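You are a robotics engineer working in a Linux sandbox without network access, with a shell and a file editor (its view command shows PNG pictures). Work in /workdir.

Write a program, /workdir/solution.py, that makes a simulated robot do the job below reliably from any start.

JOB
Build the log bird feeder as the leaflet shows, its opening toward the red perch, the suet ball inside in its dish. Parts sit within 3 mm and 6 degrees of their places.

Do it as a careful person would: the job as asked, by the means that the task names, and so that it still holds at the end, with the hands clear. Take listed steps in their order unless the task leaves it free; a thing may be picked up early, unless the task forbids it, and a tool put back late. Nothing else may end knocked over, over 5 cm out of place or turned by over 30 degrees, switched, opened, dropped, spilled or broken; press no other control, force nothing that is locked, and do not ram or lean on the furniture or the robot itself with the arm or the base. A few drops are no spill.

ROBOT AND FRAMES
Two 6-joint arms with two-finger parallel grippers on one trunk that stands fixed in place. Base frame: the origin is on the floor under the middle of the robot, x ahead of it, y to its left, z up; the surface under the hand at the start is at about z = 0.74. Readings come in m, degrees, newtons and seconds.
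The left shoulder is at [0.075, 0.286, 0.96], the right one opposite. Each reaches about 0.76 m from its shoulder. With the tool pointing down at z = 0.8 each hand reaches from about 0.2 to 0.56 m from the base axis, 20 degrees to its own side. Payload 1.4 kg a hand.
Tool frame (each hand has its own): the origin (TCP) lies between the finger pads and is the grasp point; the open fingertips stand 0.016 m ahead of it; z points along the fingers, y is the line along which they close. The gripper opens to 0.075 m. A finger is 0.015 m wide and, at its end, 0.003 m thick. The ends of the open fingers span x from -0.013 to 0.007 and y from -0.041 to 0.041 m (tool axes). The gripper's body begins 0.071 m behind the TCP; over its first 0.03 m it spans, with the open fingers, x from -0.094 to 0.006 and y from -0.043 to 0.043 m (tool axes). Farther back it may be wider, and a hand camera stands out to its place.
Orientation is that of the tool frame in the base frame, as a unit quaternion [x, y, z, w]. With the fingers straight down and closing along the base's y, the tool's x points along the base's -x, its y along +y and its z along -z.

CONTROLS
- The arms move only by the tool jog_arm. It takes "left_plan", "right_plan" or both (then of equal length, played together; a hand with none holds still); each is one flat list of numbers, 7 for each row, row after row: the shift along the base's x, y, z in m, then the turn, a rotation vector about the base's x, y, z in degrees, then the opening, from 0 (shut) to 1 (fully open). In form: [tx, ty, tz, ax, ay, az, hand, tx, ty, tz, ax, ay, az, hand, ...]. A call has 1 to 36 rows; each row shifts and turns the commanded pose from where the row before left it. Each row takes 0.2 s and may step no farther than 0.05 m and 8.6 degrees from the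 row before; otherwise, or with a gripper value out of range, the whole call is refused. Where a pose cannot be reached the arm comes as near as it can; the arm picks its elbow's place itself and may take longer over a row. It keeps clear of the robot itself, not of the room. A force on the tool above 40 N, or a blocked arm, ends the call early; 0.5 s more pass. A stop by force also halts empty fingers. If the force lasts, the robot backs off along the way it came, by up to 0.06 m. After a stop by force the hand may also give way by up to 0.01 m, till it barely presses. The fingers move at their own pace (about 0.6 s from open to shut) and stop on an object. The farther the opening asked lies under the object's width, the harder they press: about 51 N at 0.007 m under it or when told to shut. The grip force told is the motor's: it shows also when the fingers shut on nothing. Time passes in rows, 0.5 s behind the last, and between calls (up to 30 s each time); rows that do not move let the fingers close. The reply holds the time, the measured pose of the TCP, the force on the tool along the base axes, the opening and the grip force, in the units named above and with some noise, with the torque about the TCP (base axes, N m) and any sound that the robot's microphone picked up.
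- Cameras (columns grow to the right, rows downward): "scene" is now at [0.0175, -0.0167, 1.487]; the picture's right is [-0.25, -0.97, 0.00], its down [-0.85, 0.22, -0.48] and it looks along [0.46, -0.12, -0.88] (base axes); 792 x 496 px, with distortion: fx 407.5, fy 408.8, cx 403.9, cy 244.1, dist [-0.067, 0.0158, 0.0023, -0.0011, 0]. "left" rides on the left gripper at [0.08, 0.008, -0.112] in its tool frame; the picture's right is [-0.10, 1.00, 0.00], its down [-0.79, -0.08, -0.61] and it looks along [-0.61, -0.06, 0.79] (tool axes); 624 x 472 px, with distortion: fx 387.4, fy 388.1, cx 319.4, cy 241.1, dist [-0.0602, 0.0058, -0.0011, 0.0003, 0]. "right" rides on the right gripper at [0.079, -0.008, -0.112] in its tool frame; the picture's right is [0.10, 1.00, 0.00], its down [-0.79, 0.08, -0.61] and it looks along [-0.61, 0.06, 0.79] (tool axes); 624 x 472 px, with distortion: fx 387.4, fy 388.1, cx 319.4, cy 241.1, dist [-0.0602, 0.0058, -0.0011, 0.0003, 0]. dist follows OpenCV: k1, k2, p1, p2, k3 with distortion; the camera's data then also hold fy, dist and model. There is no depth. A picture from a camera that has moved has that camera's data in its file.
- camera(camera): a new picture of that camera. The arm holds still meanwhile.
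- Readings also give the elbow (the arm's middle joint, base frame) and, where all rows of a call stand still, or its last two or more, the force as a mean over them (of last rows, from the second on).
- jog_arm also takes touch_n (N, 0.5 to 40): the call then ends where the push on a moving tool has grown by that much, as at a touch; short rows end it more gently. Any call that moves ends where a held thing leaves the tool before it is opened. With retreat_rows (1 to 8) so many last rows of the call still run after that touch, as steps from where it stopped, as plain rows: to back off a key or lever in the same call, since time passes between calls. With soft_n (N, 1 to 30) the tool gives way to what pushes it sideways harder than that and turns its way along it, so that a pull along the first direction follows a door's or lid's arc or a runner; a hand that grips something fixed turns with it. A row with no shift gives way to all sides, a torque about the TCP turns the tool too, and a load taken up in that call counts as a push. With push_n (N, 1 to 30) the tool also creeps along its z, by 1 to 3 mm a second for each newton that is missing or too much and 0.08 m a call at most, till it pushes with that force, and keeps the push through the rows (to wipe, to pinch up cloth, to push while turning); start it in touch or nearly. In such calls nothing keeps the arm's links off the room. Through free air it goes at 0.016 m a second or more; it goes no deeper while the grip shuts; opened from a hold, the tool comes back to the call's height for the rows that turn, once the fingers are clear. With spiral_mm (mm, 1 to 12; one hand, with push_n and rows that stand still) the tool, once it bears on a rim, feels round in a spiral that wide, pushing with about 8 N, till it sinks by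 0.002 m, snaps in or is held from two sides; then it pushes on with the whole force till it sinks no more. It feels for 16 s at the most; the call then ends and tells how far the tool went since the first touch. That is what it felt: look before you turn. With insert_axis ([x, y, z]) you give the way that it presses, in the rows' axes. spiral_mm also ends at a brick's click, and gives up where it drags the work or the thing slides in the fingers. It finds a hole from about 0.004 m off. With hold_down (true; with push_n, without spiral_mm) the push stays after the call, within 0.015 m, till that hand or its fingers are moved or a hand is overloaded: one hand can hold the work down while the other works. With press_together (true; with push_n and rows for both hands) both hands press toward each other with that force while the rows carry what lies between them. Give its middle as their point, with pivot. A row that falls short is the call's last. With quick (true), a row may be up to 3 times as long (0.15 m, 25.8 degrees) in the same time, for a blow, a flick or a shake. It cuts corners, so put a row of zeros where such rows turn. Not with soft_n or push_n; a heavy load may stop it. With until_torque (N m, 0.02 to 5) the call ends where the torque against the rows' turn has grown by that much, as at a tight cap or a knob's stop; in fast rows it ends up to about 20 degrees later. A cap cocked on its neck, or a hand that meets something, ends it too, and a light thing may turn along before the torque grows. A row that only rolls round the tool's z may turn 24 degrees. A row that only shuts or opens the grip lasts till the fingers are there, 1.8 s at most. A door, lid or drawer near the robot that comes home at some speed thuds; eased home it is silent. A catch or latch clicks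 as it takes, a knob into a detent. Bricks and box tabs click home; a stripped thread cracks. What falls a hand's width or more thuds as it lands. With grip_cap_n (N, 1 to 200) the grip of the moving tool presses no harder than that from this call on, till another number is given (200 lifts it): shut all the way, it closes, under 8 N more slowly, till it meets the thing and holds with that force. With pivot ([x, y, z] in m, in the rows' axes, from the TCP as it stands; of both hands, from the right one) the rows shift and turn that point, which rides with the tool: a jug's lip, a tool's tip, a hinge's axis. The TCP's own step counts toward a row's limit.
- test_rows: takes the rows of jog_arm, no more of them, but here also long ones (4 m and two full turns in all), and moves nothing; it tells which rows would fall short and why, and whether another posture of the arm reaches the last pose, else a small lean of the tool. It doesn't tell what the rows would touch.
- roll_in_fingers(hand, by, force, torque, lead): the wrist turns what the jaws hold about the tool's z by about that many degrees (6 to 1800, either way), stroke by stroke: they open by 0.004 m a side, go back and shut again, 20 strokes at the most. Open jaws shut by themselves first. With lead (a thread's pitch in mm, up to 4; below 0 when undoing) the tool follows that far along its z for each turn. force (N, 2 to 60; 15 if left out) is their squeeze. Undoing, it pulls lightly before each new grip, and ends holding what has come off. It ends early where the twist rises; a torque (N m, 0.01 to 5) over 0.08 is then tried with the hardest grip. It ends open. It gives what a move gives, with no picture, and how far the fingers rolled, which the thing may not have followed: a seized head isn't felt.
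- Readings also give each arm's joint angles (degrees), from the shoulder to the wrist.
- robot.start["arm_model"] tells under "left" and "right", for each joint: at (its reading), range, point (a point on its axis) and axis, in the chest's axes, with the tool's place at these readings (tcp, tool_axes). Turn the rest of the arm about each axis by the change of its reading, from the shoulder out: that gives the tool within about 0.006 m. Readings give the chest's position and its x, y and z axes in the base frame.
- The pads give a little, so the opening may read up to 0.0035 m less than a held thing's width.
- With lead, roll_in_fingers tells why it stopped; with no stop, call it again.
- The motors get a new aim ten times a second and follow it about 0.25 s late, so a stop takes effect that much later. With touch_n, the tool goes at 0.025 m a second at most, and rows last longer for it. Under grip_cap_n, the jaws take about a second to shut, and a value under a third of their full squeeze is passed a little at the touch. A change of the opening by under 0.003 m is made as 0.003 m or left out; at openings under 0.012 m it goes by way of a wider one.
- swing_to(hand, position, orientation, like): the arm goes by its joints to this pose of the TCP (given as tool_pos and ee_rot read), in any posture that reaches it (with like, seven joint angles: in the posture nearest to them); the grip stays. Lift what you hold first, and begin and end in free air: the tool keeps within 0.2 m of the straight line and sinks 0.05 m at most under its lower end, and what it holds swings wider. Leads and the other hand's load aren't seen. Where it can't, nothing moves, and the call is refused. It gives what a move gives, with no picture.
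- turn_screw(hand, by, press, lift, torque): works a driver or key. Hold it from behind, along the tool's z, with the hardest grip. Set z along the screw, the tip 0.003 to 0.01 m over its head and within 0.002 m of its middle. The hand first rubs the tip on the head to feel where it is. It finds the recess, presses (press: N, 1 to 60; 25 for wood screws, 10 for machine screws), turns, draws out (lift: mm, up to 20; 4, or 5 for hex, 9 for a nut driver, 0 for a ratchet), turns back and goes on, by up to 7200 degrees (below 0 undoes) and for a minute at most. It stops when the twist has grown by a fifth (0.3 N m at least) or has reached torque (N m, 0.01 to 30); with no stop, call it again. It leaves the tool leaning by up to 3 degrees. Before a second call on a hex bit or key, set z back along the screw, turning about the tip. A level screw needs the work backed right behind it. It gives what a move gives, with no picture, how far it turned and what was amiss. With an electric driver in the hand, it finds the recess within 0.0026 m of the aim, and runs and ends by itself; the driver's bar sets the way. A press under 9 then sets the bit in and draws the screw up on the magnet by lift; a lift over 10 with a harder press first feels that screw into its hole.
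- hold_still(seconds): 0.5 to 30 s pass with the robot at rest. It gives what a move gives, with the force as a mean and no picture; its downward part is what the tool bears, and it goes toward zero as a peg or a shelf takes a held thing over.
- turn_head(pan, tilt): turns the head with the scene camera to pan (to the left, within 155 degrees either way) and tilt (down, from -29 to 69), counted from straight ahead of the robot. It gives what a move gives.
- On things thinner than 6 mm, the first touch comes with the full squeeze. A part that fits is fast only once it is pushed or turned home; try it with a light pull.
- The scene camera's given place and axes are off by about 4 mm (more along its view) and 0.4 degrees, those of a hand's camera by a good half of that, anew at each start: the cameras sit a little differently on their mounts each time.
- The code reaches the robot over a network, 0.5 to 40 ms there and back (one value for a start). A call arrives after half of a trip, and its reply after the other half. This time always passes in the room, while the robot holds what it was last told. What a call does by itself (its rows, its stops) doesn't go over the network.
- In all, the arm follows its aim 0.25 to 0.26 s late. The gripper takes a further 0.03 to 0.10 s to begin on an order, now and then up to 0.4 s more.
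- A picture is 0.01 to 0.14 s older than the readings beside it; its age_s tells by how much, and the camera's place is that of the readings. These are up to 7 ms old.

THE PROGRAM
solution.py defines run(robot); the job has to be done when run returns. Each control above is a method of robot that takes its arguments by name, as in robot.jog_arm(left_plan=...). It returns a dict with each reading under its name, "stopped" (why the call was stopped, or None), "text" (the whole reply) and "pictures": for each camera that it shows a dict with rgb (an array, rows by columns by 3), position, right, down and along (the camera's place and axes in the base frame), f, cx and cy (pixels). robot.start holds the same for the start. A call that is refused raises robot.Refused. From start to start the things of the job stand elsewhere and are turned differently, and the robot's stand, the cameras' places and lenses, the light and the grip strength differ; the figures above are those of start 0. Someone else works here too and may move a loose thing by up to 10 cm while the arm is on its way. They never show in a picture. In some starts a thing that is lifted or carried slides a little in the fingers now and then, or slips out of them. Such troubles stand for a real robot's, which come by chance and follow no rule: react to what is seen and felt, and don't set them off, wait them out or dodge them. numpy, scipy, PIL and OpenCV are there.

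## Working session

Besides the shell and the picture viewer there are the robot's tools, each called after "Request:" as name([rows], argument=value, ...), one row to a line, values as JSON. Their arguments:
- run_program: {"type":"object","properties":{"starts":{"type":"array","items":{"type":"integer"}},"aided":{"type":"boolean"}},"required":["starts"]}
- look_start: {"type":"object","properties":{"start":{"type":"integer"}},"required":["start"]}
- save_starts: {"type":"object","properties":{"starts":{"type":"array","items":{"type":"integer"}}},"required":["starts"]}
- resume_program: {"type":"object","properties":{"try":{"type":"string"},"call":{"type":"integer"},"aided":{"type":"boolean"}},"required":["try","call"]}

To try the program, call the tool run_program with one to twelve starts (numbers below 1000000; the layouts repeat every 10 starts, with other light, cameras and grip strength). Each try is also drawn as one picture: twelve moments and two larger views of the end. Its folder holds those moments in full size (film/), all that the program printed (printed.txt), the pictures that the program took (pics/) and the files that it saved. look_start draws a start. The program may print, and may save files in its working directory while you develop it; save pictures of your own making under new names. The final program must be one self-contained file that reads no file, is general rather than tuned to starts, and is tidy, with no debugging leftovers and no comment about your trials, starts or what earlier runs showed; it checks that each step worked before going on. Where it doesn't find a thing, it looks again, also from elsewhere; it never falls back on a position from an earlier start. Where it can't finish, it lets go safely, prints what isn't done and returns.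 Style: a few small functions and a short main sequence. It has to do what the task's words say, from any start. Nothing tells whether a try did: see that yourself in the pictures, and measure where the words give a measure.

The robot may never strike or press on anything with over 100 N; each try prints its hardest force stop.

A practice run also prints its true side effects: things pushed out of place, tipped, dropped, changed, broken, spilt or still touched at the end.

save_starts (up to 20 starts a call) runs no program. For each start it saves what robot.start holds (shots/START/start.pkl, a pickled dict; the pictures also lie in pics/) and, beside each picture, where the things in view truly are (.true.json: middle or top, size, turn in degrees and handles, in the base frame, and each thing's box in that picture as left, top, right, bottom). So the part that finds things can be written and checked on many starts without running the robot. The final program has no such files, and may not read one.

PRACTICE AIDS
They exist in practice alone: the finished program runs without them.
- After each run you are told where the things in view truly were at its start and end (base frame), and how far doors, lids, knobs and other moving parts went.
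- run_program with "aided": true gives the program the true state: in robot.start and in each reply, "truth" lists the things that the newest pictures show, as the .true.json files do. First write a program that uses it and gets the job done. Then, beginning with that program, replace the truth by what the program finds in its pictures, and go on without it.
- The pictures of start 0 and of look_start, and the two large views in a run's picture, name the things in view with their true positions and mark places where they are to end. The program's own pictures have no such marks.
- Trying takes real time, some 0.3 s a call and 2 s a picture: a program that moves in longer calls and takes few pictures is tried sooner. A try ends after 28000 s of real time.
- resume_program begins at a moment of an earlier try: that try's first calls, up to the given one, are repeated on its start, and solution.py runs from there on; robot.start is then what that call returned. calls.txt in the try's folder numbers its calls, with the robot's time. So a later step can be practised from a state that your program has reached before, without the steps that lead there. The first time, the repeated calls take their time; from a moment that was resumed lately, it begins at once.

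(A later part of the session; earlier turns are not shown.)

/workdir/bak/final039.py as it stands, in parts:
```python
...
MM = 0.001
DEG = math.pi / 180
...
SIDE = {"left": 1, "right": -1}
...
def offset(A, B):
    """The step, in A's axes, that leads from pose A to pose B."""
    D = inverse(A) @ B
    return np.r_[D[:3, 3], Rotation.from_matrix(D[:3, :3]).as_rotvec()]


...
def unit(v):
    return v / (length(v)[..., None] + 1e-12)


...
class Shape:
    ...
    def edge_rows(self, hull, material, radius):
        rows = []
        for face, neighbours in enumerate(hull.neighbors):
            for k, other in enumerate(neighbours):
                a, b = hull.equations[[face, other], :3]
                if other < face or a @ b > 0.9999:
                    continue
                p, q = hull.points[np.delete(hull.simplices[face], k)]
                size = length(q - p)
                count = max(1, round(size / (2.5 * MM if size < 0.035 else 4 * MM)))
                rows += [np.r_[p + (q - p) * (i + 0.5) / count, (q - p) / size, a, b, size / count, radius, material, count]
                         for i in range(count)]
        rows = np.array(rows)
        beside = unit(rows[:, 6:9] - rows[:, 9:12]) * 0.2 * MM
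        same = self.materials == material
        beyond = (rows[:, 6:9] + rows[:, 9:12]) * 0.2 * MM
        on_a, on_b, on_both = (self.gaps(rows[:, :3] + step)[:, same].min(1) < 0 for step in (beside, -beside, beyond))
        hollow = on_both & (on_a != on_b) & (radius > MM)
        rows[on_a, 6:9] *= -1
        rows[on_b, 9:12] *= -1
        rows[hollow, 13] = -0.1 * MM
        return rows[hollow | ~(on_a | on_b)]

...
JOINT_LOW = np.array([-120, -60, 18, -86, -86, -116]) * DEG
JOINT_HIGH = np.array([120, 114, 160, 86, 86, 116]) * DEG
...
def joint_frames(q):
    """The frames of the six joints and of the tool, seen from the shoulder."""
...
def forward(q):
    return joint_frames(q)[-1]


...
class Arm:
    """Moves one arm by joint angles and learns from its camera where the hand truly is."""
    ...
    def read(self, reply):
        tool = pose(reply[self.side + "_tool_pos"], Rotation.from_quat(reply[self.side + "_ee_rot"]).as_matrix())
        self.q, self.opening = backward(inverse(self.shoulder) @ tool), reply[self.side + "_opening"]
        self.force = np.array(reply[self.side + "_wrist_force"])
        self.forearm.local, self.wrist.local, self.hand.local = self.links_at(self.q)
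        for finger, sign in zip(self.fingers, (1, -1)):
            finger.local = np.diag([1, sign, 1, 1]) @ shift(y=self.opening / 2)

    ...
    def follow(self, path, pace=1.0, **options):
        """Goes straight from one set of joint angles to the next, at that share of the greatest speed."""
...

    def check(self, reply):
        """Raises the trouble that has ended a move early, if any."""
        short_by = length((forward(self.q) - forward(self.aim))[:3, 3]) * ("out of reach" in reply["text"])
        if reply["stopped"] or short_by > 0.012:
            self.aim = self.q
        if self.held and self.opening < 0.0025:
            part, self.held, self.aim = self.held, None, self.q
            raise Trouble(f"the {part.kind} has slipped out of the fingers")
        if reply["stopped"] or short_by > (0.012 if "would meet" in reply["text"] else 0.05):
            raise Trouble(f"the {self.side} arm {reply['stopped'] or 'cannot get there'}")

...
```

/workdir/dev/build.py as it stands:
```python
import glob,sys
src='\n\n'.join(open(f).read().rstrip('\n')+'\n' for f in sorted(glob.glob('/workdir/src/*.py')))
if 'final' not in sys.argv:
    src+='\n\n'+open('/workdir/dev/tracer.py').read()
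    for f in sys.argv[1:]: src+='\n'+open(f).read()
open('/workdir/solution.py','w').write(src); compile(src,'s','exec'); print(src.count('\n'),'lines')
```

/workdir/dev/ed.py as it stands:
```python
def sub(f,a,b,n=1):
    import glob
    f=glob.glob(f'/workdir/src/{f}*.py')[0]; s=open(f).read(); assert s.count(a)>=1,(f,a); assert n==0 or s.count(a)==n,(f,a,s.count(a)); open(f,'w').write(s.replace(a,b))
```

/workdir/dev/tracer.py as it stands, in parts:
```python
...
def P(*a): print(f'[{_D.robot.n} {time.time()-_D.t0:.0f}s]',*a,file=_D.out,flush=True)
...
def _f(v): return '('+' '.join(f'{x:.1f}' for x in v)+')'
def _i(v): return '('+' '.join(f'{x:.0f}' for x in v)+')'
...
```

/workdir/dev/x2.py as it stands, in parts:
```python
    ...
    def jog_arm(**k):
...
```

```bash
cd /workdir/dev; export OMP_NUM_THREADS=1
cat > b_.py <<'E'
from ed import sub
sub('f','''        rows = []
        for (a, b), share in zip(''','''        if self.q[2] < 21 * DEG and path[-1][2] > 45 * DEG:
            self.bend_elbow()
        rows = []
        for (a, b), share in zip(''')
sub('f','''    def check(self, reply):''','''    def bend_elbow(self):
        """Bends a stretched elbow a little by its joints, since rows might fold it the wrong way."""
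        q = np.clip(self.aim + (34 * DEG - self.aim[2]) * np.array([0, -0.5, 1, -0.5, 0, 0]), JOINT_LOW, JOINT_HIGH)
        tool = self.shoulder @ forward(q)
        reply = self.robot.swing_to(hand=self.side, position=tool[:3, 3].tolist(), like=self.joint_readings,
                                    orientation=Rotation.from_matrix(tool[:3, :3]).as_quat().tolist())
        self.aim = q
        self.read(reply)
        self.check(reply)

    def check(self, reply):''')
sub('f','''        self.force = np.array(reply[self.side + "_wrist_force"])
''','''        self.force, self.joint_readings = np.array(reply[self.side + "_wrist_force"]), list(reply[self.side + "_joint angles"])
''')
E
python b_.py; cat > x7.py <<'E'
"""practice only: leaves a stretched posture in free air, with and without the guard"""
def dev_run(robot):
    dice=np.random.default_rng(1); guard=Arm.bend_elbow
    for side in SIDE:
        arm=Arm(robot,side); s=-SIDE[side]*0
        for k in range(20):
            use=k%2; Arm.bend_elbow=guard if use else (lambda self:None)
            if not use: far=np.array([dice.uniform(-15,15),52,19,dice.uniform(30,75),dice.uniform(-30,30),dice.uniform(-80,80)])*DEG; over=dice.uniform(.5,3)*MM
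            home=np.array([0,-5,100,45,0,0])*DEG
            try:
                arm.follow([far],.8)
                out=unit(joint_frames(far)[3][:3,3]-joint_frames(far)[1][:3,3])*over
                arm.read(robot.jog_arm(**{side+'_plan':[*out,0,0,0,1]})); e0=arm.joint_readings[3]; t0=robot.last['clock']
                if use:
                    was=forward(arm.q); guard(arm); P('   swing',_f(offset(was,forward(arm.q))*_U),_f((arm.q-arm.aim)/DEG),robot.last['clock']-t0)
                arm.follow([far-[0,9*DEG,0,0,0,0],home],.8); res='ok'
            except (Trouble,robot.Refused) as t: res=str(t)[:90]
            P(side,'guard' if use else 'plain',e0,'->',arm.joint_readings[3],_i(arm.force),res)
            T=arm.shoulder@forward(home)
            arm.read(robot.swing_to(hand=side,position=T[:3,3].tolist(),orientation=Rotation.from_matrix(T[:3,:3]).as_quat().tolist(),like=arm.joint_readings)); arm.aim=home
E
cat rec.py | head -30; python build.py x7.py
```

```text
import time,pickle,numpy as np,cv2
class Rec:
    """wraps robot: logs calls, keeps pictures on disk"""
    def __init__(s,robot): s._r=robot; s.start=robot.start; s.Refused=robot.Refused; s.n=0; s.f=open('rec.pkl','wb'); s.part=0; s.spent=0; s.last=robot.start; s.truth=robot.start.get('truth'); pickle.dump(('start',{},robot.start),s.f)
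    def __getattr__(s,name):
        def call(**k):
            t=time.time(); r=getattr(s._r,name)(**k); s.n+=1; s.spent+=time.time()-t
            if name!='camera': s.last=r
            else: s.truth=r.get('truth')
            odd={a:b for a,b in r.items() if b and not a.startswith(('left_','right_','left joints','right joints','chest','head')) and a not in('text','clock','truth','pictures','taken')}
            if odd and 'log' in s.__dict__: s.log('  ROBOT',name,odd)
            if s.f.tell()>36e6: s.part+=1; s.f=open(f'rec.pkl{s.part}','wb')
            pickle.dump((name,k,r),s.f); s.f.flush(); return r
        return call
def load(path):
    import os
    for i in range(99):
        if not os.path.exists(path+str(i or '')): return
        f=open(path+str(i or ''),'rb')
        while True:
            try: yield pickle.load(f)
            except EOFError: break
2235 lines
```

```bash
cd /workdir; cat dev/x7.py; grep -n "bend_elbow" -A28 src/*.py | head -120; ls runs | tail -5
```

```text
"""practice only: leaves a stretched posture in free air, with and without the guard"""
def dev_run(robot):
    dice=np.random.default_rng(1); guard=Arm.bend_elbow
    for side in SIDE:
        arm=Arm(robot,side); s=-SIDE[side]*0
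        for k in range(20):
            use=k%2; Arm.bend_elbow=guard if use else (lambda self:None)
            if not use: far=np.array([dice.uniform(-15,15),52,19,dice.uniform(30,75),dice.uniform(-30,30),dice.uniform(-80,80)])*DEG; over=dice.uniform(.5,3)*MM
            home=np.array([0,-5,100,45,0,0])*DEG
            try:
                arm.follow([far],.8)
                out=unit(joint_frames(far)[3][:3,3]-joint_frames(far)[1][:3,3])*over
                arm.read(robot.jog_arm(**{side+'_plan':[*out,0,0,0,1]})); e0=arm.joint_readings[3]; t0=robot.last['clock']
                if use:
                    was=forward(arm.q); guard(arm); P('   swing',_f(offset(was,forward(arm.q))*_U),_f((arm.q-arm.aim)/DEG),robot.last['clock']-t0)
                arm.follow([far-[0,9*DEG,0,0,0,0],home],.8); res='ok'
            except (Trouble,robot.Refused) as t: res=str(t)[:90]
            P(side,'guard' if use else 'plain',e0,'->',arm.joint_readings[3],_i(arm.force),res)
            T=arm.shoulder@forward(home)
            arm.read(robot.swing_to(hand=side,position=T[:3,3].tolist(),orientation=Rotation.from_matrix(T[:3,:3]).as_quat().tolist(),like=arm.joint_readings)); arm.aim=home
src/f_arm.py:137:            self.bend_elbow()
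src/f_arm.py-138-        rows = []
src/f_arm.py-139-        for (a, b), share in zip(itertools.pairwise([self.aim, *path]), np.broadcast_to(pace, len(path))):
src/f_arm.py-140-            fine = self.steps(a, b, 20)
src/f_arm.py-141-            most = max(length(fine[:, :3]).max() / 0.045, length(fine[:, 3:]).max() / 8, np.abs(b - a).max() / 4)
src/f_arm.py-142-            rows += list(self.steps(a, b, max(1, math.ceil(20 * most / share))))
src/f_arm.py-143-        self.aim = path[-1]
src/f_arm.py-144-        for part in np.array_split(np.c_[rows, np.full(len(rows), self.grip / FULL_OPENING)], math.ceil(len(rows) / 36)):
src/f_arm.py-145-            reply = self.robot.jog_arm(**{self.side + "_plan": part.ravel().tolist()}, **options)
src/f_arm.py-146-            self.read(self.robot.hold_still(seconds=1.5) if reply["stopped"] else reply)
src/f_arm.py-147-            self.check(reply)
src/f_arm.py-148-
src/f_arm.py:149:    def bend_elbow(self):
src/f_arm.py-150-        """Bends a stretched elbow a little by its joints, since rows might fold it the wrong way."""
src/f_arm.py-151-        q = np.clip(self.aim + (34 * DEG - self.aim[2]) * np.array([0, -0.5, 1, -0.5, 0, 0]), JOINT_LOW, JOINT_HIGH)
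src/f_arm.py-152-        tool = self.shoulder @ forward(q)
src/f_arm.py-153-        reply = self.robot.swing_to(hand=self.side, position=tool[:3, 3].tolist(), like=self.joint_readings,
src/f_arm.py-154-                                    orientation=Rotation.from_matrix(tool[:3, :3]).as_quat().tolist())
src/f_arm.py-155-        self.aim = q
src/f_arm.py-156-        self.read(reply)
src/f_arm.py-157-        self.check(reply)
src/f_arm.py-158-
src/f_arm.py-159-    def check(self, reply):
src/f_arm.py-160-        """Raises the trouble that has ended a move early, if any."""
src/f_arm.py-161-        short_by = length((forward(self.q) - forward(self.aim))[:3, 3]) * ("out of reach" in reply["text"])
src/f_arm.py-162-        if reply["stopped"] or short_by > 0.012:
src/f_arm.py-163-            self.aim = self.q
src/f_arm.py-164-        if self.held and self.opening < 0.0025:
src/f_arm.py-165-            part, self.held, self.aim = self.held, None, self.q
src/f_arm.py-166-            raise Trouble(f"the {part.kind} has slipped out of the fingers")
src/f_arm.py-167-        if reply["stopped"] or short_by > (0.012 if "would meet" in reply["text"] else 0.05):
src/f_arm.py-168-            raise Trouble(f"the {self.side} arm {reply['stopped'] or 'cannot get there'}")
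src/f_arm.py-169-
src/f_arm.py-170-    @staticmethod
src/f_arm.py-171-    def steps(a, b, count):
src/f_arm.py-172-        T = forward(np.linspace(a, b, count + 1))
src/f_arm.py-173-        turns = Rotation.from_matrix(T[1:, :3, :3] @ T[:-1, :3, :3].transpose(0, 2, 1))
src/f_arm.py-174-        return np.c_[np.diff(T[:, :3, 3], axis=0), turns.as_rotvec(degrees=True)]
src/f_arm.py-175-
src/f_arm.py-176-    def line(self, start, goal):
src/f_arm.py-177-        step = offset(start, goal)
039_start11005
039_start11006
039_start11007
039_start11008
039_start11009
```

Request:
run_program(starts=[0], aided=true)

```text
start 0: the program ran to its end; ended at 330 s after 180 calls; force stops 0; side effects: none; picture: runs/040_start0/film.png
truly, at the start (base frame, m): pale cross log middle [0.647, -0.247, 0.756], turned -61.0 degrees; pale cross log middle [0.335, -0.08, 0.756], turned 2.0 degrees; pale cross log middle [0.389, 0.029, 0.756], turned -17.0 degrees; pale cross log middle [0.503, 0.221, 0.756], turned 2.0 degrees; long log middle [0.504, -0.393, 0.756], turned 11.0 degrees; long log middle [0.246, -0.298, 0.756], turned -100.0 degrees; long log middle [0.384, -0.454, 0.756], turned -6.0 degrees; corner stub middle [0.496, -0.58, 0.756], turned 37.0 degrees; corner stub middle [0.41, -0.555, 0.756], turned 118.0 degrees; pale gable middle [0.571, 0.071, 0.764], turned -81.0 degrees; pale gable middle [0.675, 0.045, 0.764], turned -91.0 degrees; dark ridge beam middle [0.525, -0.502, 0.762], turned 0.0 degrees; shingle roof panel middle [0.352, 0.196, 0.75], turned -78.0 degrees; shingle roof panel middle [0.554, -0.671, 0.75], turned -178.0 degrees; red bell turret middle [0.724, -0.537, 0.773], turned 122.0 degrees; green feed dish middle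 [0.65, -0.097, 0.75], turned -168.0 degrees
truly, at the end (base frame, m): pale cross log middle [0.647, -0.247, 0.756], turned -61.0 degrees; pale cross log middle [0.335, -0.08, 0.756], turned 2.0 degrees; pale cross log middle [0.389, 0.029, 0.756], turned -17.0 degrees; pale cross log middle [0.503, 0.221, 0.756], turned 2.0 degrees; long log middle [0.504, -0.393, 0.756], turned 11.0 degrees; long log middle [0.246, -0.298, 0.756], turned -100.0 degrees; long log middle [0.384, -0.454, 0.756], turned -6.0 degrees; corner stub middle [0.496, -0.58, 0.756], turned 37.0 degrees; corner stub middle [0.41, -0.555, 0.756], turned 118.0 degrees; pale gable middle [0.571, 0.071, 0.764], turned -81.0 degrees; pale gable middle [0.675, 0.045, 0.764], turned -91.0 degrees; dark ridge beam middle [0.525, -0.502, 0.762], turned 0.0 degrees; shingle roof panel middle [0.352, 0.196, 0.75], turned -78.0 degrees; shingle roof panel middle [0.554, -0.671, 0.75], turned -178.0 degrees; red bell turret middle [0.724, -0.537, 0.773], turned 122.0 degrees; green feed dish middle [0.65, -0.097, 0.75], turned -168.0 degrees
```

```bash
cd /workdir; cat runs/040_start0/out.txt; cat runs/040_start0/printed.txt | tail -5
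```

```text
[3 4s] left plain 17.1 -> 99.2 (3 1 2) ok
[7 8s]    swing (6.0 15.7 1.1 -2.2 1.0 -0.8) (-0.0 0.6 -0.8 1.9 0.3 -0.7) 1.0
[8 10s] left guard 17.8 -> 99.7 (2 -1 2) ok
[12 14s] left plain 20.5 -> 99.5 (3 -0 2) ok
[16 17s]    swing (17.3 0.1 -0.5 -0.1 2.4 -0.1) (-0.1 0.7 -0.9 1.9 0.4 -0.4) 1.0
[17 19s] left guard 19.3 -> 100.3 (3 -1 2) ok
[21 23s] left plain 18.8 -> 99.4 (4 0 2) ok
[25 26s]    swing (11.6 11.1 -1.8 -1.6 1.6 -0.4) (0.0 0.3 -0.2 1.2 0.1 -0.6) 1.0
[26 28s] left guard 20.0 -> 99.2 (2 2 2) ok
[30 33s] left plain 20.6 -> 99.6 (3 -0 0) ok
[34 37s]    swing (11.6 -16.0 -3.7 2.3 1.7 -0.2) (-0.1 0.3 0.0 1.4 0.2 0.6) 1.0
[35 39s] left guard 18.1 -> 100.2 (2 -0 1) ok
[39 43s]   ROBOT jog_arm {'left hand out of reach, approached as far as the arm can': 'row 2 (row 2: the arm is stretched; short by 0.024 m and 2.0 degrees)'}
[39 43s] left plain 16.0 -> 14.0 (1 -0 -2) the left arm cannot get there
[43 47s]    swing (5.8 16.0 -3.4 -2.4 0.7 -0.1) (-0.1 0.2 -0.1 1.2 0.3 -0.4) 0.8999999999999915
[44 50s] left guard 20.6 -> 100.2 (4 1 2) ok
[48 55s] left plain 18.6 -> 99.1 (2 1 1) ok
[52 58s]    swing (9.6 -13.6 -3.1 1.8 1.3 -0.5) (-0.0 0.6 -0.7 1.9 0.4 0.3) 1.0
[53 60s] left guard 15.4 -> 99.2 (3 1 2) ok
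[57 65s] left plain 19.7 -> 99.0 (3 -0 1) ok
[61 69s]    swing (14.3 14.0 -4.8 -2.0 2.2 0.4) (-0.1 0.2 0.1 1.4 -0.3 -0.5) 1.0
[62 71s] left guard 17.2 -> 100.0 (3 1 2) ok
[66 77s] left plain 17.2 -> 99.2 (3 1 2) ok
[70 81s]    swing (15.5 -2.0 -5.6 0.2 2.4 0.1) (0.0 0.7 -1.1 1.8 -0.5 0.4) 0.9000000000000057
[71 83s] left guard 18.9 -> 99.6 (3 1 1) ok
[75 88s] left plain 19.9 -> 98.5 (3 0 2) ok
[79 91s]    swing (13.3 -10.4 -0.1 1.6 1.8 0.3) (0.0 0.6 -0.8 1.7 -0.5 0.3) 0.9000000000000057
[80 93s] left guard 18.4 -> 99.4 (1 0 2) ok
[84 98s] left plain 21.4 -> 98.9 (3 0 2) ok
[88 101s]    swing (10.0 -14.4 -0.5 2.0 1.3 0.7) (0.1 0.6 -0.7 1.7 -0.8 0.4) 1.0
[89 103s] left guard 18.2 -> 99.9 (3 1 1) ok
[93 109s] right plain 19.2 -> 99.5 (3 0 2) ok
[97 112s]    swing (10.7 13.0 1.1 -1.7 1.5 -0.7) (0.0 0.5 -0.2 1.3 0.4 -0.5) 0.9000000000000057
[98 114s] right guard 19.3 -> 99.7 (4 1 1) ok
[102 118s] right plain 18.6 -> 99.3 (3 -0 2) ok
[106 121s]    swing (8.6 14.7 1.2 -1.7 1.1 0.6) (0.1 0.3 0.2 1.1 -0.6 -0.3) 0.9000000000000057
[107 123s] right guard 16.7 -> 99.8 (3 0 1) ok
[111 129s] right plain 21.4 -> 98.3 (3 -1 2) ok
[115 132s]    swing (14.7 11.2 -4.4 -1.4 2.1 0.4) (0.1 0.5 -0.3 1.6 -0.6 -0.4) 1.0
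[116 134s] right guard 17.6 -> 99.6 (3 -2 2) ok
[120 140s] right plain 18.0 -> 98.7 (3 1 1) ok
[124 144s]    swing (11.9 13.9 -3.3 -2.1 1.8 0.3) (0.0 1.0 -1.4 2.3 -0.3 -0.2) 0.9000000000000057
[125 146s] right guard 17.5 -> 99.8 (3 -1 1) ok
[129 150s] right plain 16.8 -> 99.7 (3 -0 2) ok
[133 153s]    swing (17.4 -2.4 -1.7 0.4 2.2 0.9) (0.0 0.1 0.5 0.8 -0.5 0.3) 1.0
[134 155s] right guard 20.4 -> 100.3 (5 -0 3) ok
[138 160s] right plain 19.7 -> 98.9 (3 -1 1) ok
[142 163s]    swing (10.8 13.3 -0.3 -1.4 1.3 0.8) (0.1 0.1 0.6 0.6 -0.5 -0.6) 1.0
[143 164s] right guard 20.9 -> 99.5 (3 -1 1) ok
[147 169s] right plain 17.7 -> 98.9 (3 0 2) ok
[151 172s]    swing (13.9 -11.4 -2.7 1.7 1.8 0.8) (0.0 0.4 -0.0 1.1 -0.3 0.3) 1.0
[152 173s] right guard 18.1 -> 99.4 (4 1 2) ok
[156 177s] right plain 18.4 -> 99.2 (3 -1 1) ok
[160 180s]    swing (16.2 -6.2 0.4 0.9 2.3 -0.9) (0.0 1.2 -1.8 2.5 0.3 0.3) 1.0
[161 181s] right guard 16.4 -> 99.8 (4 -0 1) ok
[165 186s] right plain 20.4 -> 99.5 (3 -0 2) ok
[169 190s]    swing (4.5 -17.5 -2.5 2.8 0.5 -0.2) (0.0 1.3 -2.1 2.6 0.5 0.3) 0.8999999999999773
[170 192s] right guard 17.4 -> 99.8 (3 2 1) ok
[174 196s] right plain 17.9 -> 99.4 (3 -0 2) ok
[178 198s]    swing (15.4 -4.4 -3.5 0.7 1.9 0.4) (0.0 0.3 0.3 0.9 -0.5 0.3) 0.8999999999999773
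[179 200s] right guard 20.5 -> 99.6 (4 -1 1) ok
[180 201s] END robot 200s cpu 1s
```

```bash
cd /workdir; cat src/f_arm.py; grep -n "\.follow(\|def offset" src/*.py; wc -l src/*.py
```

```text
# ---------------------------------------------------------------- one arm

MOUNTS = {side: nudge(np.r_[np.multiply(place, MM), np.multiply(lean, DEG)]) for side, place, lean in (
    ("left", (79.45, 7.85, -111.88), (-28.44, -31.35, 91.77)),
    ("right", (80.54, -8.78, -111.35), (-30.57, -27.72, 81.09)))}
FULL_OPENING = 0.075
PINCH = shift(0.001, 0, 0.008)
JOINT_FRICTION = np.array([0.1, 0.3, 0.3, 0.5, 0.6, 0.45]) * DEG

# How far the true arm may be from its readings: the shoulder's place, each joint's zero, its sag and its play
# under the hand's weight, the tool's place, and a rest that holds for nearby postures only.
ERROR_SIZES = np.sqrt(np.r_[spread(10, 1).diagonal(), (np.array([1.5, 1.5, 2, 3.5, 3, 3]) * DEG) ** 2,
                            (np.array([0.01, 1.5, 2, 4, 4, 4]) * DEG) ** 2,
                            (np.array([0.01, 0.01, 0.01, 0.5, 0.5, 0.4]) * DEG) ** 2,
                            spread(1.5, 0.4).diagonal(), spread(1.5, 0.45).diagonal()])


class Trouble(Exception):
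    """A step did not go as planned."""


def camera_pose(picture):
    axes = np.array([picture[name] for name in ("right", "down", "along")]).T
    return pose(picture["position"], Rotation.from_matrix(axes).as_matrix())


class Arm:
    """Moves one arm by joint angles and learns from its camera where the hand truly is."""

    def __init__(self, robot, side):
        self.robot, self.side = robot, side
        self.shoulder = shift(0.06, 0.3 * SIDE[side], robot.start["chest position"][2])
        self.errors, self.doubt = np.zeros((6, 6)), np.diag(ERROR_SIZES ** 2)
        self.forearm, self.wrist, self.hand = (Body(np.eye(4), kind) for kind in ("forearm", "wrist", "palm"))
        self.camera = Body(MOUNTS[side], None, self.hand)
        self.fingers = [Body(np.eye(4), "finger", self.hand) for _ in range(2)]
        self.bodies = [self.forearm, self.wrist, self.hand, *self.fingers]
        self.pinch = Body(PINCH, None, self.hand)
        self.held, self.good_hold, self.unlucky = None, True, []
        self.grip, self.lag = FULL_OPENING, JOINT_FRICTION
        self.read(robot.start)
        self.aim = self.seen_at = self.q

    def read(self, reply):
        tool = pose(reply[self.side + "_tool_pos"], Rotation.from_quat(reply[self.side + "_ee_rot"]).as_matrix())
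        self.q, self.opening = backward(inverse(self.shoulder) @ tool), reply[self.side + "_opening"]
        self.force, self.joint_readings = np.array(reply[self.side + "_wrist_force"]), list(reply[self.side + "_joint angles"])
        self.forearm.local, self.wrist.local, self.hand.local = self.links_at(self.q)
        for finger, sign in zip(self.fingers, (1, -1)):
            finger.local = np.diag([1, sign, 1, 1]) @ shift(y=self.opening / 2)

    def loads(self, q):
        levers = weight_levers(q)
        return np.stack([np.ones_like(levers), levers, np.tanh(levers / 0.008)], -2)

    def links_at(self, q):
        """The true poses of forearm, wrist and tool at these readings."""
        frames = joint_frames(q + (self.loads(q) * self.errors[1:4]).sum(-2))
        return self.shoulder @ nudge(self.errors[0]) @ [frames[2], frames[3], frames[6] @ nudge(self.errors[4:].sum(0))]

    def tool_at(self, q):
        return self.links_at(q)[2]

    def true_angles(self, T, **limit):
        return backward(inverse(self.shoulder @ nudge(self.errors[0])) @ T @ inverse(nudge(self.errors[4:].sum(0))), **limit)

    def angles_for(self, T):
        """The readings at which the tool truly has these poses, or comes near them with the elbow still bent."""
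        q = self.true_angles(T, least_bend=max(9 * DEG + self.errors[1, 2], 5 * DEG))
        return np.clip(q - (self.loads(q - self.errors[1]) * self.errors[1:4]).sum(-2), JOINT_LOW, JOINT_HIGH)

    def shortfall(self, T):
        return length(offset(self.tool_at(self.angles_for(T)), T)[:3])

    def sensitivity(self):
        T, J = forward(self.q), jacobian(self.q)
        back = T[:3, :3].T
        carried = np.block([[back, back @ np.cross(T[:3, 3], np.eye(3))], [0 * back, back]])
        return np.hstack([carried, *(J * load for load in self.loads(self.q)), np.eye(6), np.eye(6)])

    def expect(self):
        """The pose that the hand should have now, and its covariance."""
        kept = np.r_[np.ones(30), np.full(6, 0.9 * math.exp(-length(self.q - self.seen_at) / 0.6))]
        self.errors[5] *= kept[-1]
        self.doubt = self.doubt * np.outer(kept, kept) + np.diag((1 - kept ** 2) * ERROR_SIZES ** 2)
        self.seen_at, self.hand.local, H = self.q, self.tool_at(self.q), self.sensitivity()
        return self.hand.local, H @ self.doubt @ H.T

    def learn(self, doubt):
        """Takes over the hand's pose as a fit has left it."""
        H, seen = self.sensitivity(), self.hand.local
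        before = H @ self.doubt @ H.T
        gain = self.doubt @ H.T @ np.linalg.inv(before)
        for _ in range(3):
            self.errors += (gain @ offset(self.tool_at(self.q), seen)).reshape(6, 6)
        self.doubt -= gain @ (before - doubt) @ gain.T

    @property
    def rest(self):
        """A posture out of the head's view; what the hand holds stays over the table."""
        return np.array([SIDE[self.side] * (25 if self.held else 80), 0, 103, 68, 0, 0]) * DEG

    def bearing(self, point):
        return math.atan2(*(point - self.shoulder[:3, 3])[1::-1]) / DEG

    def distance(self, point):
        return length((point - self.shoulder[:3, 3])[:2])

    def homeward(self, point):
        return unit((self.shoulder[:3, 3] - point) * [1, 1, 0])

    def held_pose(self):
        return self.pinch.local @ self.held.local

    def picture(self):
        picture = self.robot.camera(camera=self.side)["pictures"][self.side]
        self.q = backward(inverse(self.shoulder) @ camera_pose(picture) @ inverse(MOUNTS[self.side]))
        return picture

    def find_fingers(self, pictures):
        """Measures how the camera sits on its mount: in the mean of unlike pictures only the fingers stay dark."""
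        view, mount = View(pictures[0] | {"rgb": np.mean([p["rgb"] for p in pictures], 0)}, self.camera), MOUNTS[self.side]
        view.chances[..., METAL] = np.interp(colour_features(view.rgb)[..., 0], (-0.5, -0.1), (1, 0))
        view.chances[..., CLOTH] = 1 - view.chances[..., METAL]

        def rated(start):
            self.camera.local = start
            outlines, _ = fit([view], self.fingers, {self.camera: (mount, spread([2, 2, 3], 0.25))}, (20, 12, 8, 5, 3), [self.hand])
            return outlines[0].support(self.fingers)[0], self.camera.local

        starts = [mount @ pose(np.multiply(step, MM)) for step in [(0, 0, 0), *box((-2, 2), (-2, 2), (-4, 4))]]
        self.camera.local = max(map(rated, starts), key=itemgetter(0))[1]

    def follow(self, path, pace=1.0, **options):
        """Goes straight from one set of joint angles to the next, at that share of the greatest speed."""
        if self.q[2] < 21 * DEG and path[-1][2] > 45 * DEG:
            self.bend_elbow()
        rows = []
        for (a, b), share in zip(itertools.pairwise([self.aim, *path]), np.broadcast_to(pace, len(path))):
            fine = self.steps(a, b, 20)
            most = max(length(fine[:, :3]).max() / 0.045, length(fine[:, 3:]).max() / 8, np.abs(b - a).max() / 4)
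            rows += list(self.steps(a, b, max(1, math.ceil(20 * most / share))))
        self.aim = path[-1]
        for part in np.array_split(np.c_[rows, np.full(len(rows), self.grip / FULL_OPENING)], math.ceil(len(rows) / 36)):
            reply = self.robot.jog_arm(**{self.side + "_plan": part.ravel().tolist()}, **options)
            self.read(self.robot.hold_still(seconds=1.5) if reply["stopped"] else reply)
            self.check(reply)

    def bend_elbow(self):
        """Bends a stretched elbow a little by its joints, since rows might fold it the wrong way."""
        q = np.clip(self.aim + (34 * DEG - self.aim[2]) * np.array([0, -0.5, 1, -0.5, 0, 0]), JOINT_LOW, JOINT_HIGH)
        tool = self.shoulder @ forward(q)
        reply = self.robot.swing_to(hand=self.side, position=tool[:3, 3].tolist(), like=self.joint_readings,
                                    orientation=Rotation.from_matrix(tool[:3, :3]).as_quat().tolist())
        self.aim = q
        self.read(reply)
        self.check(reply)

    def check(self, reply):
        """Raises the trouble that has ended a move early, if any."""
        short_by = length((forward(self.q) - forward(self.aim))[:3, 3]) * ("out of reach" in reply["text"])
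        if reply["stopped"] or short_by > 0.012:
            self.aim = self.q
        if self.held and self.opening < 0.0025:
            part, self.held, self.aim = self.held, None, self.q
            raise Trouble(f"the {part.kind} has slipped out of the fingers")
        if reply["stopped"] or short_by > (0.012 if "would meet" in reply["text"] else 0.05):
            raise Trouble(f"the {self.side} arm {reply['stopped'] or 'cannot get there'}")

    @staticmethod
    def steps(a, b, count):
        T = forward(np.linspace(a, b, count + 1))
        turns = Rotation.from_matrix(T[1:, :3, :3] @ T[:-1, :3, :3].transpose(0, 2, 1))
        return np.c_[np.diff(T[:, :3, 3], axis=0), turns.as_rotvec(degrees=True)]

    def line(self, start, goal):
        step = offset(start, goal)
        shares = np.linspace(0, 1, 2 + int(length(step[:3]) / 0.007))
        return self.angles_for(np.array([start @ nudge(step * share) for share in shares]))

    def glide(self, goal, start=None, via=(), pace=0.2):
        """Moves the tool straight. From a given start, all joints first take up their play, so the stroke repeats well."""
        q = self.line(self.hand.world if start is None else start, goal)
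        moving = np.abs(q[-1] - q[0]) > 0.7 * JOINT_FRICTION
        self.lag = np.where(moving, np.sign(q[-1] - q[0]) * JOINT_FRICTION, self.lag)
        run_up = [] if start is None else [*via, q[0] - 2.5 * self.lag, q[0] - 2.5 * self.lag, q[0] + self.lag]
        self.follow([*run_up, *(q[1:] + self.lag)], [0.8] * len(run_up) + [pace] * (len(q) - 1))

    def settle(self):
        """After a glide through free air: works out from the readings where the commanded pose has got to."""
        self.aim = self.q + self.lag

    def set_grip(self, opening, **options):
        self.grip = min(opening, FULL_OPENING)
        self.follow([self.aim], **options)
src/a_geometry.py:60:def offset(A, B):
src/f_arm.py:187:        self.follow([*run_up, *(q[1:] + self.lag)], [0.8] * len(run_up) + [pace] * (len(q) - 1))
src/f_arm.py:195:        self.follow([self.aim], **options)
src/h_work.py:69:            arm.follow([arm.rest] if self.table is None else self.route(arm, arm.rest))
src/h_work.py:340:            arm.follow(self.route(arm, arm.angles_for(tools[cost.argmin()])))
src/h_work.py:349:            arm.follow(self.route(arm, posture))
src/h_work.py:353:            arm.follow(self.route(arm, posture))
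src/h_work.py:522:    arm.follow(bench.route(arm, arm.angles_for(hand_at(step.depth + 0.03))), 0.8)
src/h_work.py:568:    arm.follow([arm.q])
src/h_work.py:576:    arm.follow(bench.route(arm, arm.angles_for(pose(way * 0.05) @ roof.world @ hold.tools)), 0.8)
src/h_work.py:591:    giver.follow(bench.route(giver, giver.angles_for(meeting @ inverse(giver.held_pose()))), 0.8)
    83 src/a_geometry.py
   170 src/b_shapes.py
    37 src/c_colour.py
   257 src/d_vision.py
   184 src/dd_search.py
    57 src/e_kinematics.py
   195 src/f_arm.py
   362 src/g_plan.py
   750 src/h_work.py
  2095 total
```

```bash
cd /workdir; sed -n 1,375p src/h_work.py
```

```text
# ---------------------------------------------------------------- what the robot knows of the table

COLOUR_GROUPS = [["leaflet"], ["base"], ["roof"] * 2, ["ridge"], ["long"] * 3 + ["stub"] * 2,
                 ["gable"] * 2 + ["cross"] * 4 + ["ball"], ["turret"], ["dish"]]
LOOK_ALIKES = {"cross": "gable", "gable": "cross"}
SEATED_SPREAD = spread([0.6, 0.6, 0.3], [0.6, 0.3, 0.5])
UNSEATED_SPREAD = spread([5, 3, 4], [8, 4, 3])
GRIPPED_SPREAD = spread([1, 0.7, 1], [0.6, 1, 0.6])
HELD_SPREAD = spread([1.5, 0.1, 1.5], [0.2, 1.5, 0.2])
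SLID_SPREAD = spread([5, 0.05, 5], [0.1, 10, 0.1])


def wobble(part):
    """Covariance of the turret's roll between the fingers, which touch only its thin eaves."""
    axis = part.local[:3, 0] * 3 * DEG * (part.kind == "turret")
    step = np.r_[np.cross(apply(part.local, [0, 0, 0.0425]), axis), axis]
    return np.outer(step, step)


class Bench:
    """The two arms, the things on the table, and the looks that keep their poses up to date."""

    def __init__(self, robot):
        self.robot, self.arms = robot, [Arm(robot, side) for side in SIDE]
        self.limbs = [body for arm in self.arms for body in arm.bodies]
        self.things, self.strays, self.seated = [], [], {}
        self.table, self.outlines, self.strangers = None, [], list(self.arms)
        self.dice = np.random.default_rng(0)

    @property
    def base(self):
        return next(iter(self.loose("base")), None)

    @property
    def house(self):
        return [self.base, *self.seated.values()]

    @property
    def holder(self):
        return next((arm for arm in self.arms if arm.held), None)

    @property
    def due(self):
        return next((step for step in STEPS if step.number not in self.seated), None)

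    def loose(self, *kinds):
        return [thing for thing in self.things if thing.kind in kinds and not thing.parent]

    def missing(self, kinds):
        return list((Counter(kinds) - Counter(thing.kind for thing in self.things)).elements())

    def around(self, part):
        return [thing for thing in self.things if thing is not part] + self.limbs

    def other(self, arm):
        return self.arms[arm is self.arms[0]]

    def nearer_arm(self, point):
        return min(self.arms, key=lambda arm: arm.distance(point))

    def ground(self, without=(), also=()):
        return Ground(self.table, [thing for thing in self.things if thing not in without] + list(also))

    def route(self, arm, posture):
        return way_to(arm, posture, self.ground([arm.held], self.other(arm).bodies))

    def park(self, arm):
        if length(arm.aim - arm.rest) > 0.1:
            arm.follow([arm.rest] if self.table is None else self.route(arm, arm.rest))

    def forget(self, part):
        """Marks a part as gone astray, so that the next survey searches for it."""
        part.attach(None)
        self.things.remove(part)
        self.strays.append(part)
        self.seated = {number: other for number, other in self.seated.items() if other is not part}

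    def head_view(self):
        picture = self.robot.camera(camera="scene")["pictures"]["scene"]
        return View(picture, Body(camera_pose(picture)))

    def survey(self):
        """Looks over the table with the arms out of the way, and from elsewhere for what is missing or astray."""
        for part in [thing for thing in self.things if thing.parent]:
            if part not in [*self.seated.values(), *(arm.held for arm in self.arms)]:
                self.forget(part)
        for arm in sorted(self.arms, key=lambda arm: bool(arm.held)):
            self.park(arm)
        known, view, (pan, tilt) = list(self.things), self.head_view(), self.robot.start["head pan, tilt"]
        if not self.take_stock(view):
            for aside in (-20, 20):
                self.robot.turn_head(pan=pan + aside, tilt=tilt - 5)
                self.take_stock(self.head_view())
            self.robot.turn_head(pan=pan, tilt=tilt)
        if not self.base:
            raise Trouble("the base is not to be seen")
        while self.strangers:
            self.get_to_know(self.strangers[-1])
            self.strangers.pop()
        if not self.holder:
            self.round_up(view, [thing for thing in self.loose(*FACES) if thing not in known])

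    def take_stock(self, view):
        """Forgets what is no longer in its place, searches the bare table for what is missing and tells whether all is found."""
        if self.table is None:
            self.table = on_plane(view, cloth_outline(view))[:, :2]
        if self.base:
            self.follow_up(view)
        search = Search(view, self.things + self.limbs)
        search.keep_to_table()
        for group in COLOUR_GROUPS:
            self.things += search.find(self.missing(group))
        for thing in self.loose("leaflet", *FACES):
            thing.prior = thing.local, leeway(thing, 3, 0.2 / thing.shape.high[0])
        return not self.missing(sum(COLOUR_GROUPS, []))

    def follow_up(self, view):
        """Fits the known things to a view from the head, and forgets those that it does not bear out."""
        def attempt():
            priors = {thing: (thing.local, leeway(thing, 3, 3)) for thing in self.things if not thing.parent}
            self.outlines = fit([view], self.things, priors, (4, 2), self.limbs)[0]
            return self.support(self.house)[0], self.outlines, {thing: thing.local for thing in priors}

        best = attempt()
        if best[0] < 0.4:
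            align_roughly(view, self.house, self.base, leeway(self.base, 50, 15), self.limbs)
            best = max(best, attempt(), key=itemgetter(0))
        _, self.outlines, poses = best
        place(poses)
        for part in self.loose(*FACES):
            if not self.seen(part, 0.42):
                self.forget(part)
        for part in list(self.seated.values()):
            if part.kind not in FAINT_EDGES and not self.seen(part, 0.18, 12) and not self.bears_something(part):
                self.forget(part)

    def bears_something(self, part):
        """Whether the last look clearly shows a part of a higher layer in its seat."""
        above = [self.support([other]) for other in self.seated.values() if other.middle[2] > part.middle[2] + 0.01]
        return part.kind != "roof" and any(share > 0.35 and amount > 15 for share, amount in above)

    def round_up(self, view, found):
        """Looks closely for each part that is missing or was astray, as it may lie on something."""
        kinds = Counter(self.missing(step.kind for step in STEPS)) | Counter(stray.kind for stray in self.strays)
        for kind in kinds.elements():
            leads = [part for part in found if part.kind == kind][:1]
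            self.things, found = ([thing for thing in things if thing not in leads] for things in (self.things, found))
            strays, clues = [stray for stray in self.strays if stray.kind == kind][:1], Clues(view, self.around(None))
            guesses = [part.local for part in leads] + tumbled_poses([clues], kind)[:1] + [stray.local for stray in strays]
            self.strays = [stray for stray in self.strays if stray not in strays]
            elsewhere = on_table(*self.dice.uniform((0.25, -0.6), (0.7, 0.5)), 0)
            if kind in self.missing(step.kind for step in STEPS):
                self.things += self.inspect(kind, clues, [*guesses, elsewhere]) or leads
        for step in STEPS:
            for part in self.loose(step.kind):
                if step.number not in self.seated and self.sits(part, step):
                    self.put_in_seat(part, step)
                    self.seated[step.number] = part

    def inspect(self, kind, from_head, guesses):
        """Views each place where a part may be until it is found; one that is found far from there is viewed anew."""
        for T in guesses:
            part = locate([from_head, *self.close_ups(Body(T, kind))], kind, guesses, self.things)
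            if part and length((part.local - T)[:3, 3]) > 0.08:
                part = locate([from_head, *self.close_ups(part)], kind, [part.local, *guesses], self.things)
            if part:
                part.prior, part.inspected = (part.local, leeway(part, 3, 3)), True
                return [part]

    def close_ups(self, part):
        """The clues that a hand gets from two sides of a part's place."""
        point = np.minimum(part.middle, [1, 1, TABLE_Z + 0.08]) + 0.07 * UP
        arm, clues = self.nearer_arm(point), []
        for aside in (-40, 40):
            self.watch(arm, point, arm.bearing(point) + aside, 0.22, 0)
            self.look(arm)
            clues.append(Clues(self.outlines[0].view, self.around(None)))
        self.park(arm)
        return clues

    @property
    def stacked(self):
        """The steps that are done, but for the dish and the ball."""
        return [step for step in STEPS[2:] if step.number in self.seated]

    def off_place(self, step):
        """How far a seated part lies beside its place, in the base's frame."""
        part = self.seated[step.number]
        return (apply(part.local, part.shape.middle) - apply(step.seat, part.shape.middle)) * [1, 1, 0]

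    def drift(self, step):
        """How far the layer that is to bear a part lies beside its place."""
        below = [other for other in self.stacked if other.seat[2, 3] < step.seat[2, 3] - 0.01]
        top = max((other.seat[2, 3] for other in below), default=0)
        return np.mean([self.off_place(other) for other in below if other.seat[2, 3] == top] or [np.zeros(3)], 0)

    def top_offsets(self):
        """How far each part from the top logs upward lies beside its place, along the robot's axes."""
        return np.array([self.base.world[:3, :3] @ self.off_place(step) for step in self.stacked if step.seat[2, 3] > 0.08])

    def lean(self):
        return np.median(self.top_offsets(), 0)

    @property
    def crooked(self):
        """Whether the roofed house leans so far that a part comes near the limit of its place."""
        if self.holder or any(step.number not in self.seated for step in STEPS[:LAST_ROOF.number + 1]):
            return False
        return length(self.top_offsets()).max() > 0.002 and np.abs(self.lean()).max() > 0.001

    def seat_of(self, part, step, beside):
        """Of a seat's equal poses the one nearest to the part's, in the base's frame."""
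        return min(pose(beside) @ step.seat @ symmetries(part.kind), key=lambda T: length(offset(self.base.world @ T, part.world)[3:]))

    def put_in_seat(self, part, step):
        part.local, part.parent = self.seat_of(part, step, self.drift(step)), self.base
        part.prior = part.local, spread([3, 3, 0.5], 0.5) if part.kind == "ball" else SEATED_SPREAD

    def measure_house(self, *arms):
        """Views the whole house to measure the play in its joints, and forgets a part on top that has been upset."""
        for arm in arms:
            self.watch_house(arm)
        self.gauge(*arms)
        on_top = {self.seated[step.number]: step for step in self.stacked if step.seat[2, 3] > self.stacked[-1].seat[2, 3] - 0.01}
        for part in [part for part in on_top if not self.borne_out(part, 30)]:
            if not self.shows_seated(part, on_top[part], self.nearer_arm(part.middle), (50, 0)):
                self.forget(part)

    def shows_seated(self, part, step, arm, bearings):
        """Whether the hands see a part in its seat, as one of them looks along each bearing in turn (None: as it stands)."""
        guess = part.local
        for bearing in bearings:
            if bearing is not None:
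                self.watch(arm, part.middle, -bearing * SIDE[arm.side], 0.24)
            self.put_in_seat(part, step)
            self.look(arm, self.other(arm), at=part, guesses=[guess])
            if self.sits(part, step) and self.borne_out(part):
                return True
        return False

    def watch_house(self, arm):
        self.watch(arm, apply(self.base.world, 0.05 * UP), -60 * SIDE[arm.side], 0.36)

    def gauge(self, *arms):
        """A look in which the stacked parts may all have shifted."""
        for step in self.stacked:
            part, slack = self.seated[step.number], self.off_place(step) - self.drift(step)
            within_play, axes = pose(np.clip(slack, -0.0015, 0.0015) - slack), block_diag(part.local[:3, :3], part.local[:3, :3])
            part.local = within_play @ part.local
            part.prior = within_play @ part.prior[0], spread(0.15, [0.6, 0.2, 0.6]) + axes.T @ spread([2, 2, 0], 0) @ axes
        self.look(*arms)
        for step in self.stacked:
            part = self.seated[step.number]
            part.prior = self.seat_of(part, step, self.off_place(step)), SEATED_SPREAD

    def sits(self, part, step):
        middle = pose(part.shape.middle)
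        error = offset(self.base.world @ self.seat_of(part, step, self.drift(step)) @ middle, part.world @ middle)
        return length(error[:3]) < 0.006 if part.kind == "ball" else length(error[:3]) < 0.0027 and length(error[3:]) < 4 * DEG

    def support(self, things):
        shares, amounts = np.array([outline.support(things) for outline in self.outlines]).T
        return shares @ amounts / (amounts.sum() + 1e-6), amounts.sum()

    def seen(self, thing, share=0.28, least=4):
        """Whether the last look agrees with the thing's pose, or had no view of it."""
        found, amount = self.support([thing])
        return found > share * FAINT_EDGES.get(thing.kind, 1) or amount < least

    def borne_out(self, part, least=4):
        """Whether the last look shows a part nearly as clearly as the rest of the house; the hand's shade dulls the ball."""
        usual = self.support([thing for thing in self.house if thing is not part])[0]
        return self.seen(part, (0.35 if part.kind == "ball" else 0.6) * usual, least)

    def look(self, *arms, at=None, guesses=()):
        """Fits the hands and the things around them to new pictures; a part looked at may have moved."""
        views = [View(arm.picture(), arm.camera) for arm in arms]
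        hands = {arm.hand: arm.expect() for arm in arms}
        things = [t for t in self.things if any(v.holds(v.project(apply(t.world, t.shape.spots)), -30).any() for v in views)]
        things = things or [self.base]
        movers = [body for body in dict.fromkeys(b for thing in things for b in thing.chain()) if body.prior]
        before = {body: body.local for body in [*hands, *movers]}
        held = [arm.held for arm in self.arms if arm.held]
        standing = [thing for thing in things if thing not in held]

        def attempt(poses, searches=(), reaches=(10, 5, 3, 2)):
            place(poses)
            for search in searches:
                align_roughly(*search)
            self.outlines, doubts = fit(views, things, hands | {body: body.prior for body in movers}, reaches, self.limbs)
            return self.support(things)[0], self.outlines, doubts, {body: body.local for body in before}

        best = attempt(before)
        searches = [(outline.view, standing, hand, doubt, self.limbs + held) for outline, (hand, (_, doubt)) in zip(self.outlines, hands.items())
                    if outline.support(standing)[0] < 0.45 or doubt[:3, :3].trace() > 0.007 ** 2]
        if searches:
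            best = max(best, attempt(before, searches), key=itemgetter(0))
        place(best[3])
        if at in things and self.find_again(views, at, guesses):
            best = attempt({}, reaches=(4, 2))
        share, self.outlines, doubts, _ = best
        if share < 0.2:
            return place(before)
        for arm in arms:
            arm.learn(doubts[arm.hand])
        for thing in standing:
            if thing.prior and not thing.parent:
                thing.prior = thing.local, doubts[thing] + leeway(thing, 0.5, 0.4)

    def find_again(self, views, part, guesses):
        """Tests whether a part has slid in the fingers, been moved on the table or missed its seat."""
        if part.inspected and not part.parent and views[0].bareness(part) < 0.1:
            return False
        mover = part if part.prior else part.parent
        freedom = SLID_SPREAD + wobble(part) if mover is not part else UNSEATED_SPREAD if part.parent else leeway(part, 25, 10)
        moved_on = refit(views, part, mover, freedom, self.around(part), guesses)
        if moved_on:
            mover.prior = mover.local, mover.prior[1]
        return moved_on

    def mistaken(self, part):
        """Whether the last look shows the part to be its look-alike, in which case all such parts are sorted anew."""
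        if part.kind not in LOOK_ALIKES or part.parent:
            return False
        search, kinds = Search(self.outlines[0].view, self.around(part)), (part.kind, LOOK_ALIKES[part.kind])
        (own, _, _), (other, sure, twin) = (search.judged(kind, part.local) for kind in kinds)
        if sure and other > 1.3 * own:
            self.things = [thing for thing in self.things if thing not in self.loose(*kinds)] + [twin]
        return twin in self.things

    def watch(self, arm, point, bearing, distance, best_tilt=26):
        """Points an arm's camera at a point, looking along about that bearing."""
        arm.grip = FULL_OPENING
        aside, tilt, farther = np.meshgrid([-24, -12, 0, 12, 24], range(0, 56, 6), [0, 0.02, 0.05, 0.1])
        sight = turn("y", -30) @ shift(z=-distance - farther) @ turn("y", 30) @ pose(-MOUNTS[arm.side][:3, 3])
        tools = (pose(point) @ turn("z", bearing + aside) @ turn("y", -tilt) @ DOWN @ sight).reshape(-1, 4, 4)
        cost = effort(arm, shift(z=-0.015) @ tools, arm.grip, self.ground(also=self.other(arm).bodies), 0.015)
        cost += (farther * 10 + np.abs(tilt - best_tilt) / 40 + (aside / 35) ** 2).ravel() + nearness(arm, tools, self.other(arm))
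        if np.isfinite(cost.min()):
            arm.follow(self.route(arm, arm.angles_for(tools[cost.argmin()])))

    def get_to_know(self, arm):
        """Looks at the table from several postures to learn the arm's errors."""
        near = sorted(self.things, key=lambda thing: arm.distance(thing.world[:3, 3]))[:8]
        bearings = sorted(arm.bearing(thing.middle) for thing in near)
        postures = np.array([(bearings[4], 30, 80, 62, 0, 0), (bearings[2], 35, 85, 45, 0, 70), (bearings[5], 22, 108, 22, 0, -35)]) * DEG
        pictures = []
        for posture in postures[::-1]:
            arm.follow(self.route(arm, posture))
            pictures.append(arm.picture())
        arm.find_fingers(pictures)
        for posture in postures:
            arm.follow(self.route(arm, posture))
            self.look(arm)
        self.park(arm)


def place(poses):
    for body, local in poses.items():
        body.local = local


# ---------------------------------------------------------------- handling the parts

GRIP_FORCE = {"ball": 3.5, "dish": 16, "turret": 25}
BATTEN_OPENING = 0.032
JOINT_PLAY = {"turret": 0.3, "ridge": 0.5, "roof": 0.6}
AIM_CHANGES = np.array([(0, 0), (0, 0), (-3, 0), (3, 0), (0, 2), (0, -2)]) * MM

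# A hand that presses down gives way outward by about this much.
OUTWARD_GIVE = 0.6 * MM


def stray(points, T, wanted, way):
    """How far points at one pose lie from those at another: the most across a way, and the most along it."""
```

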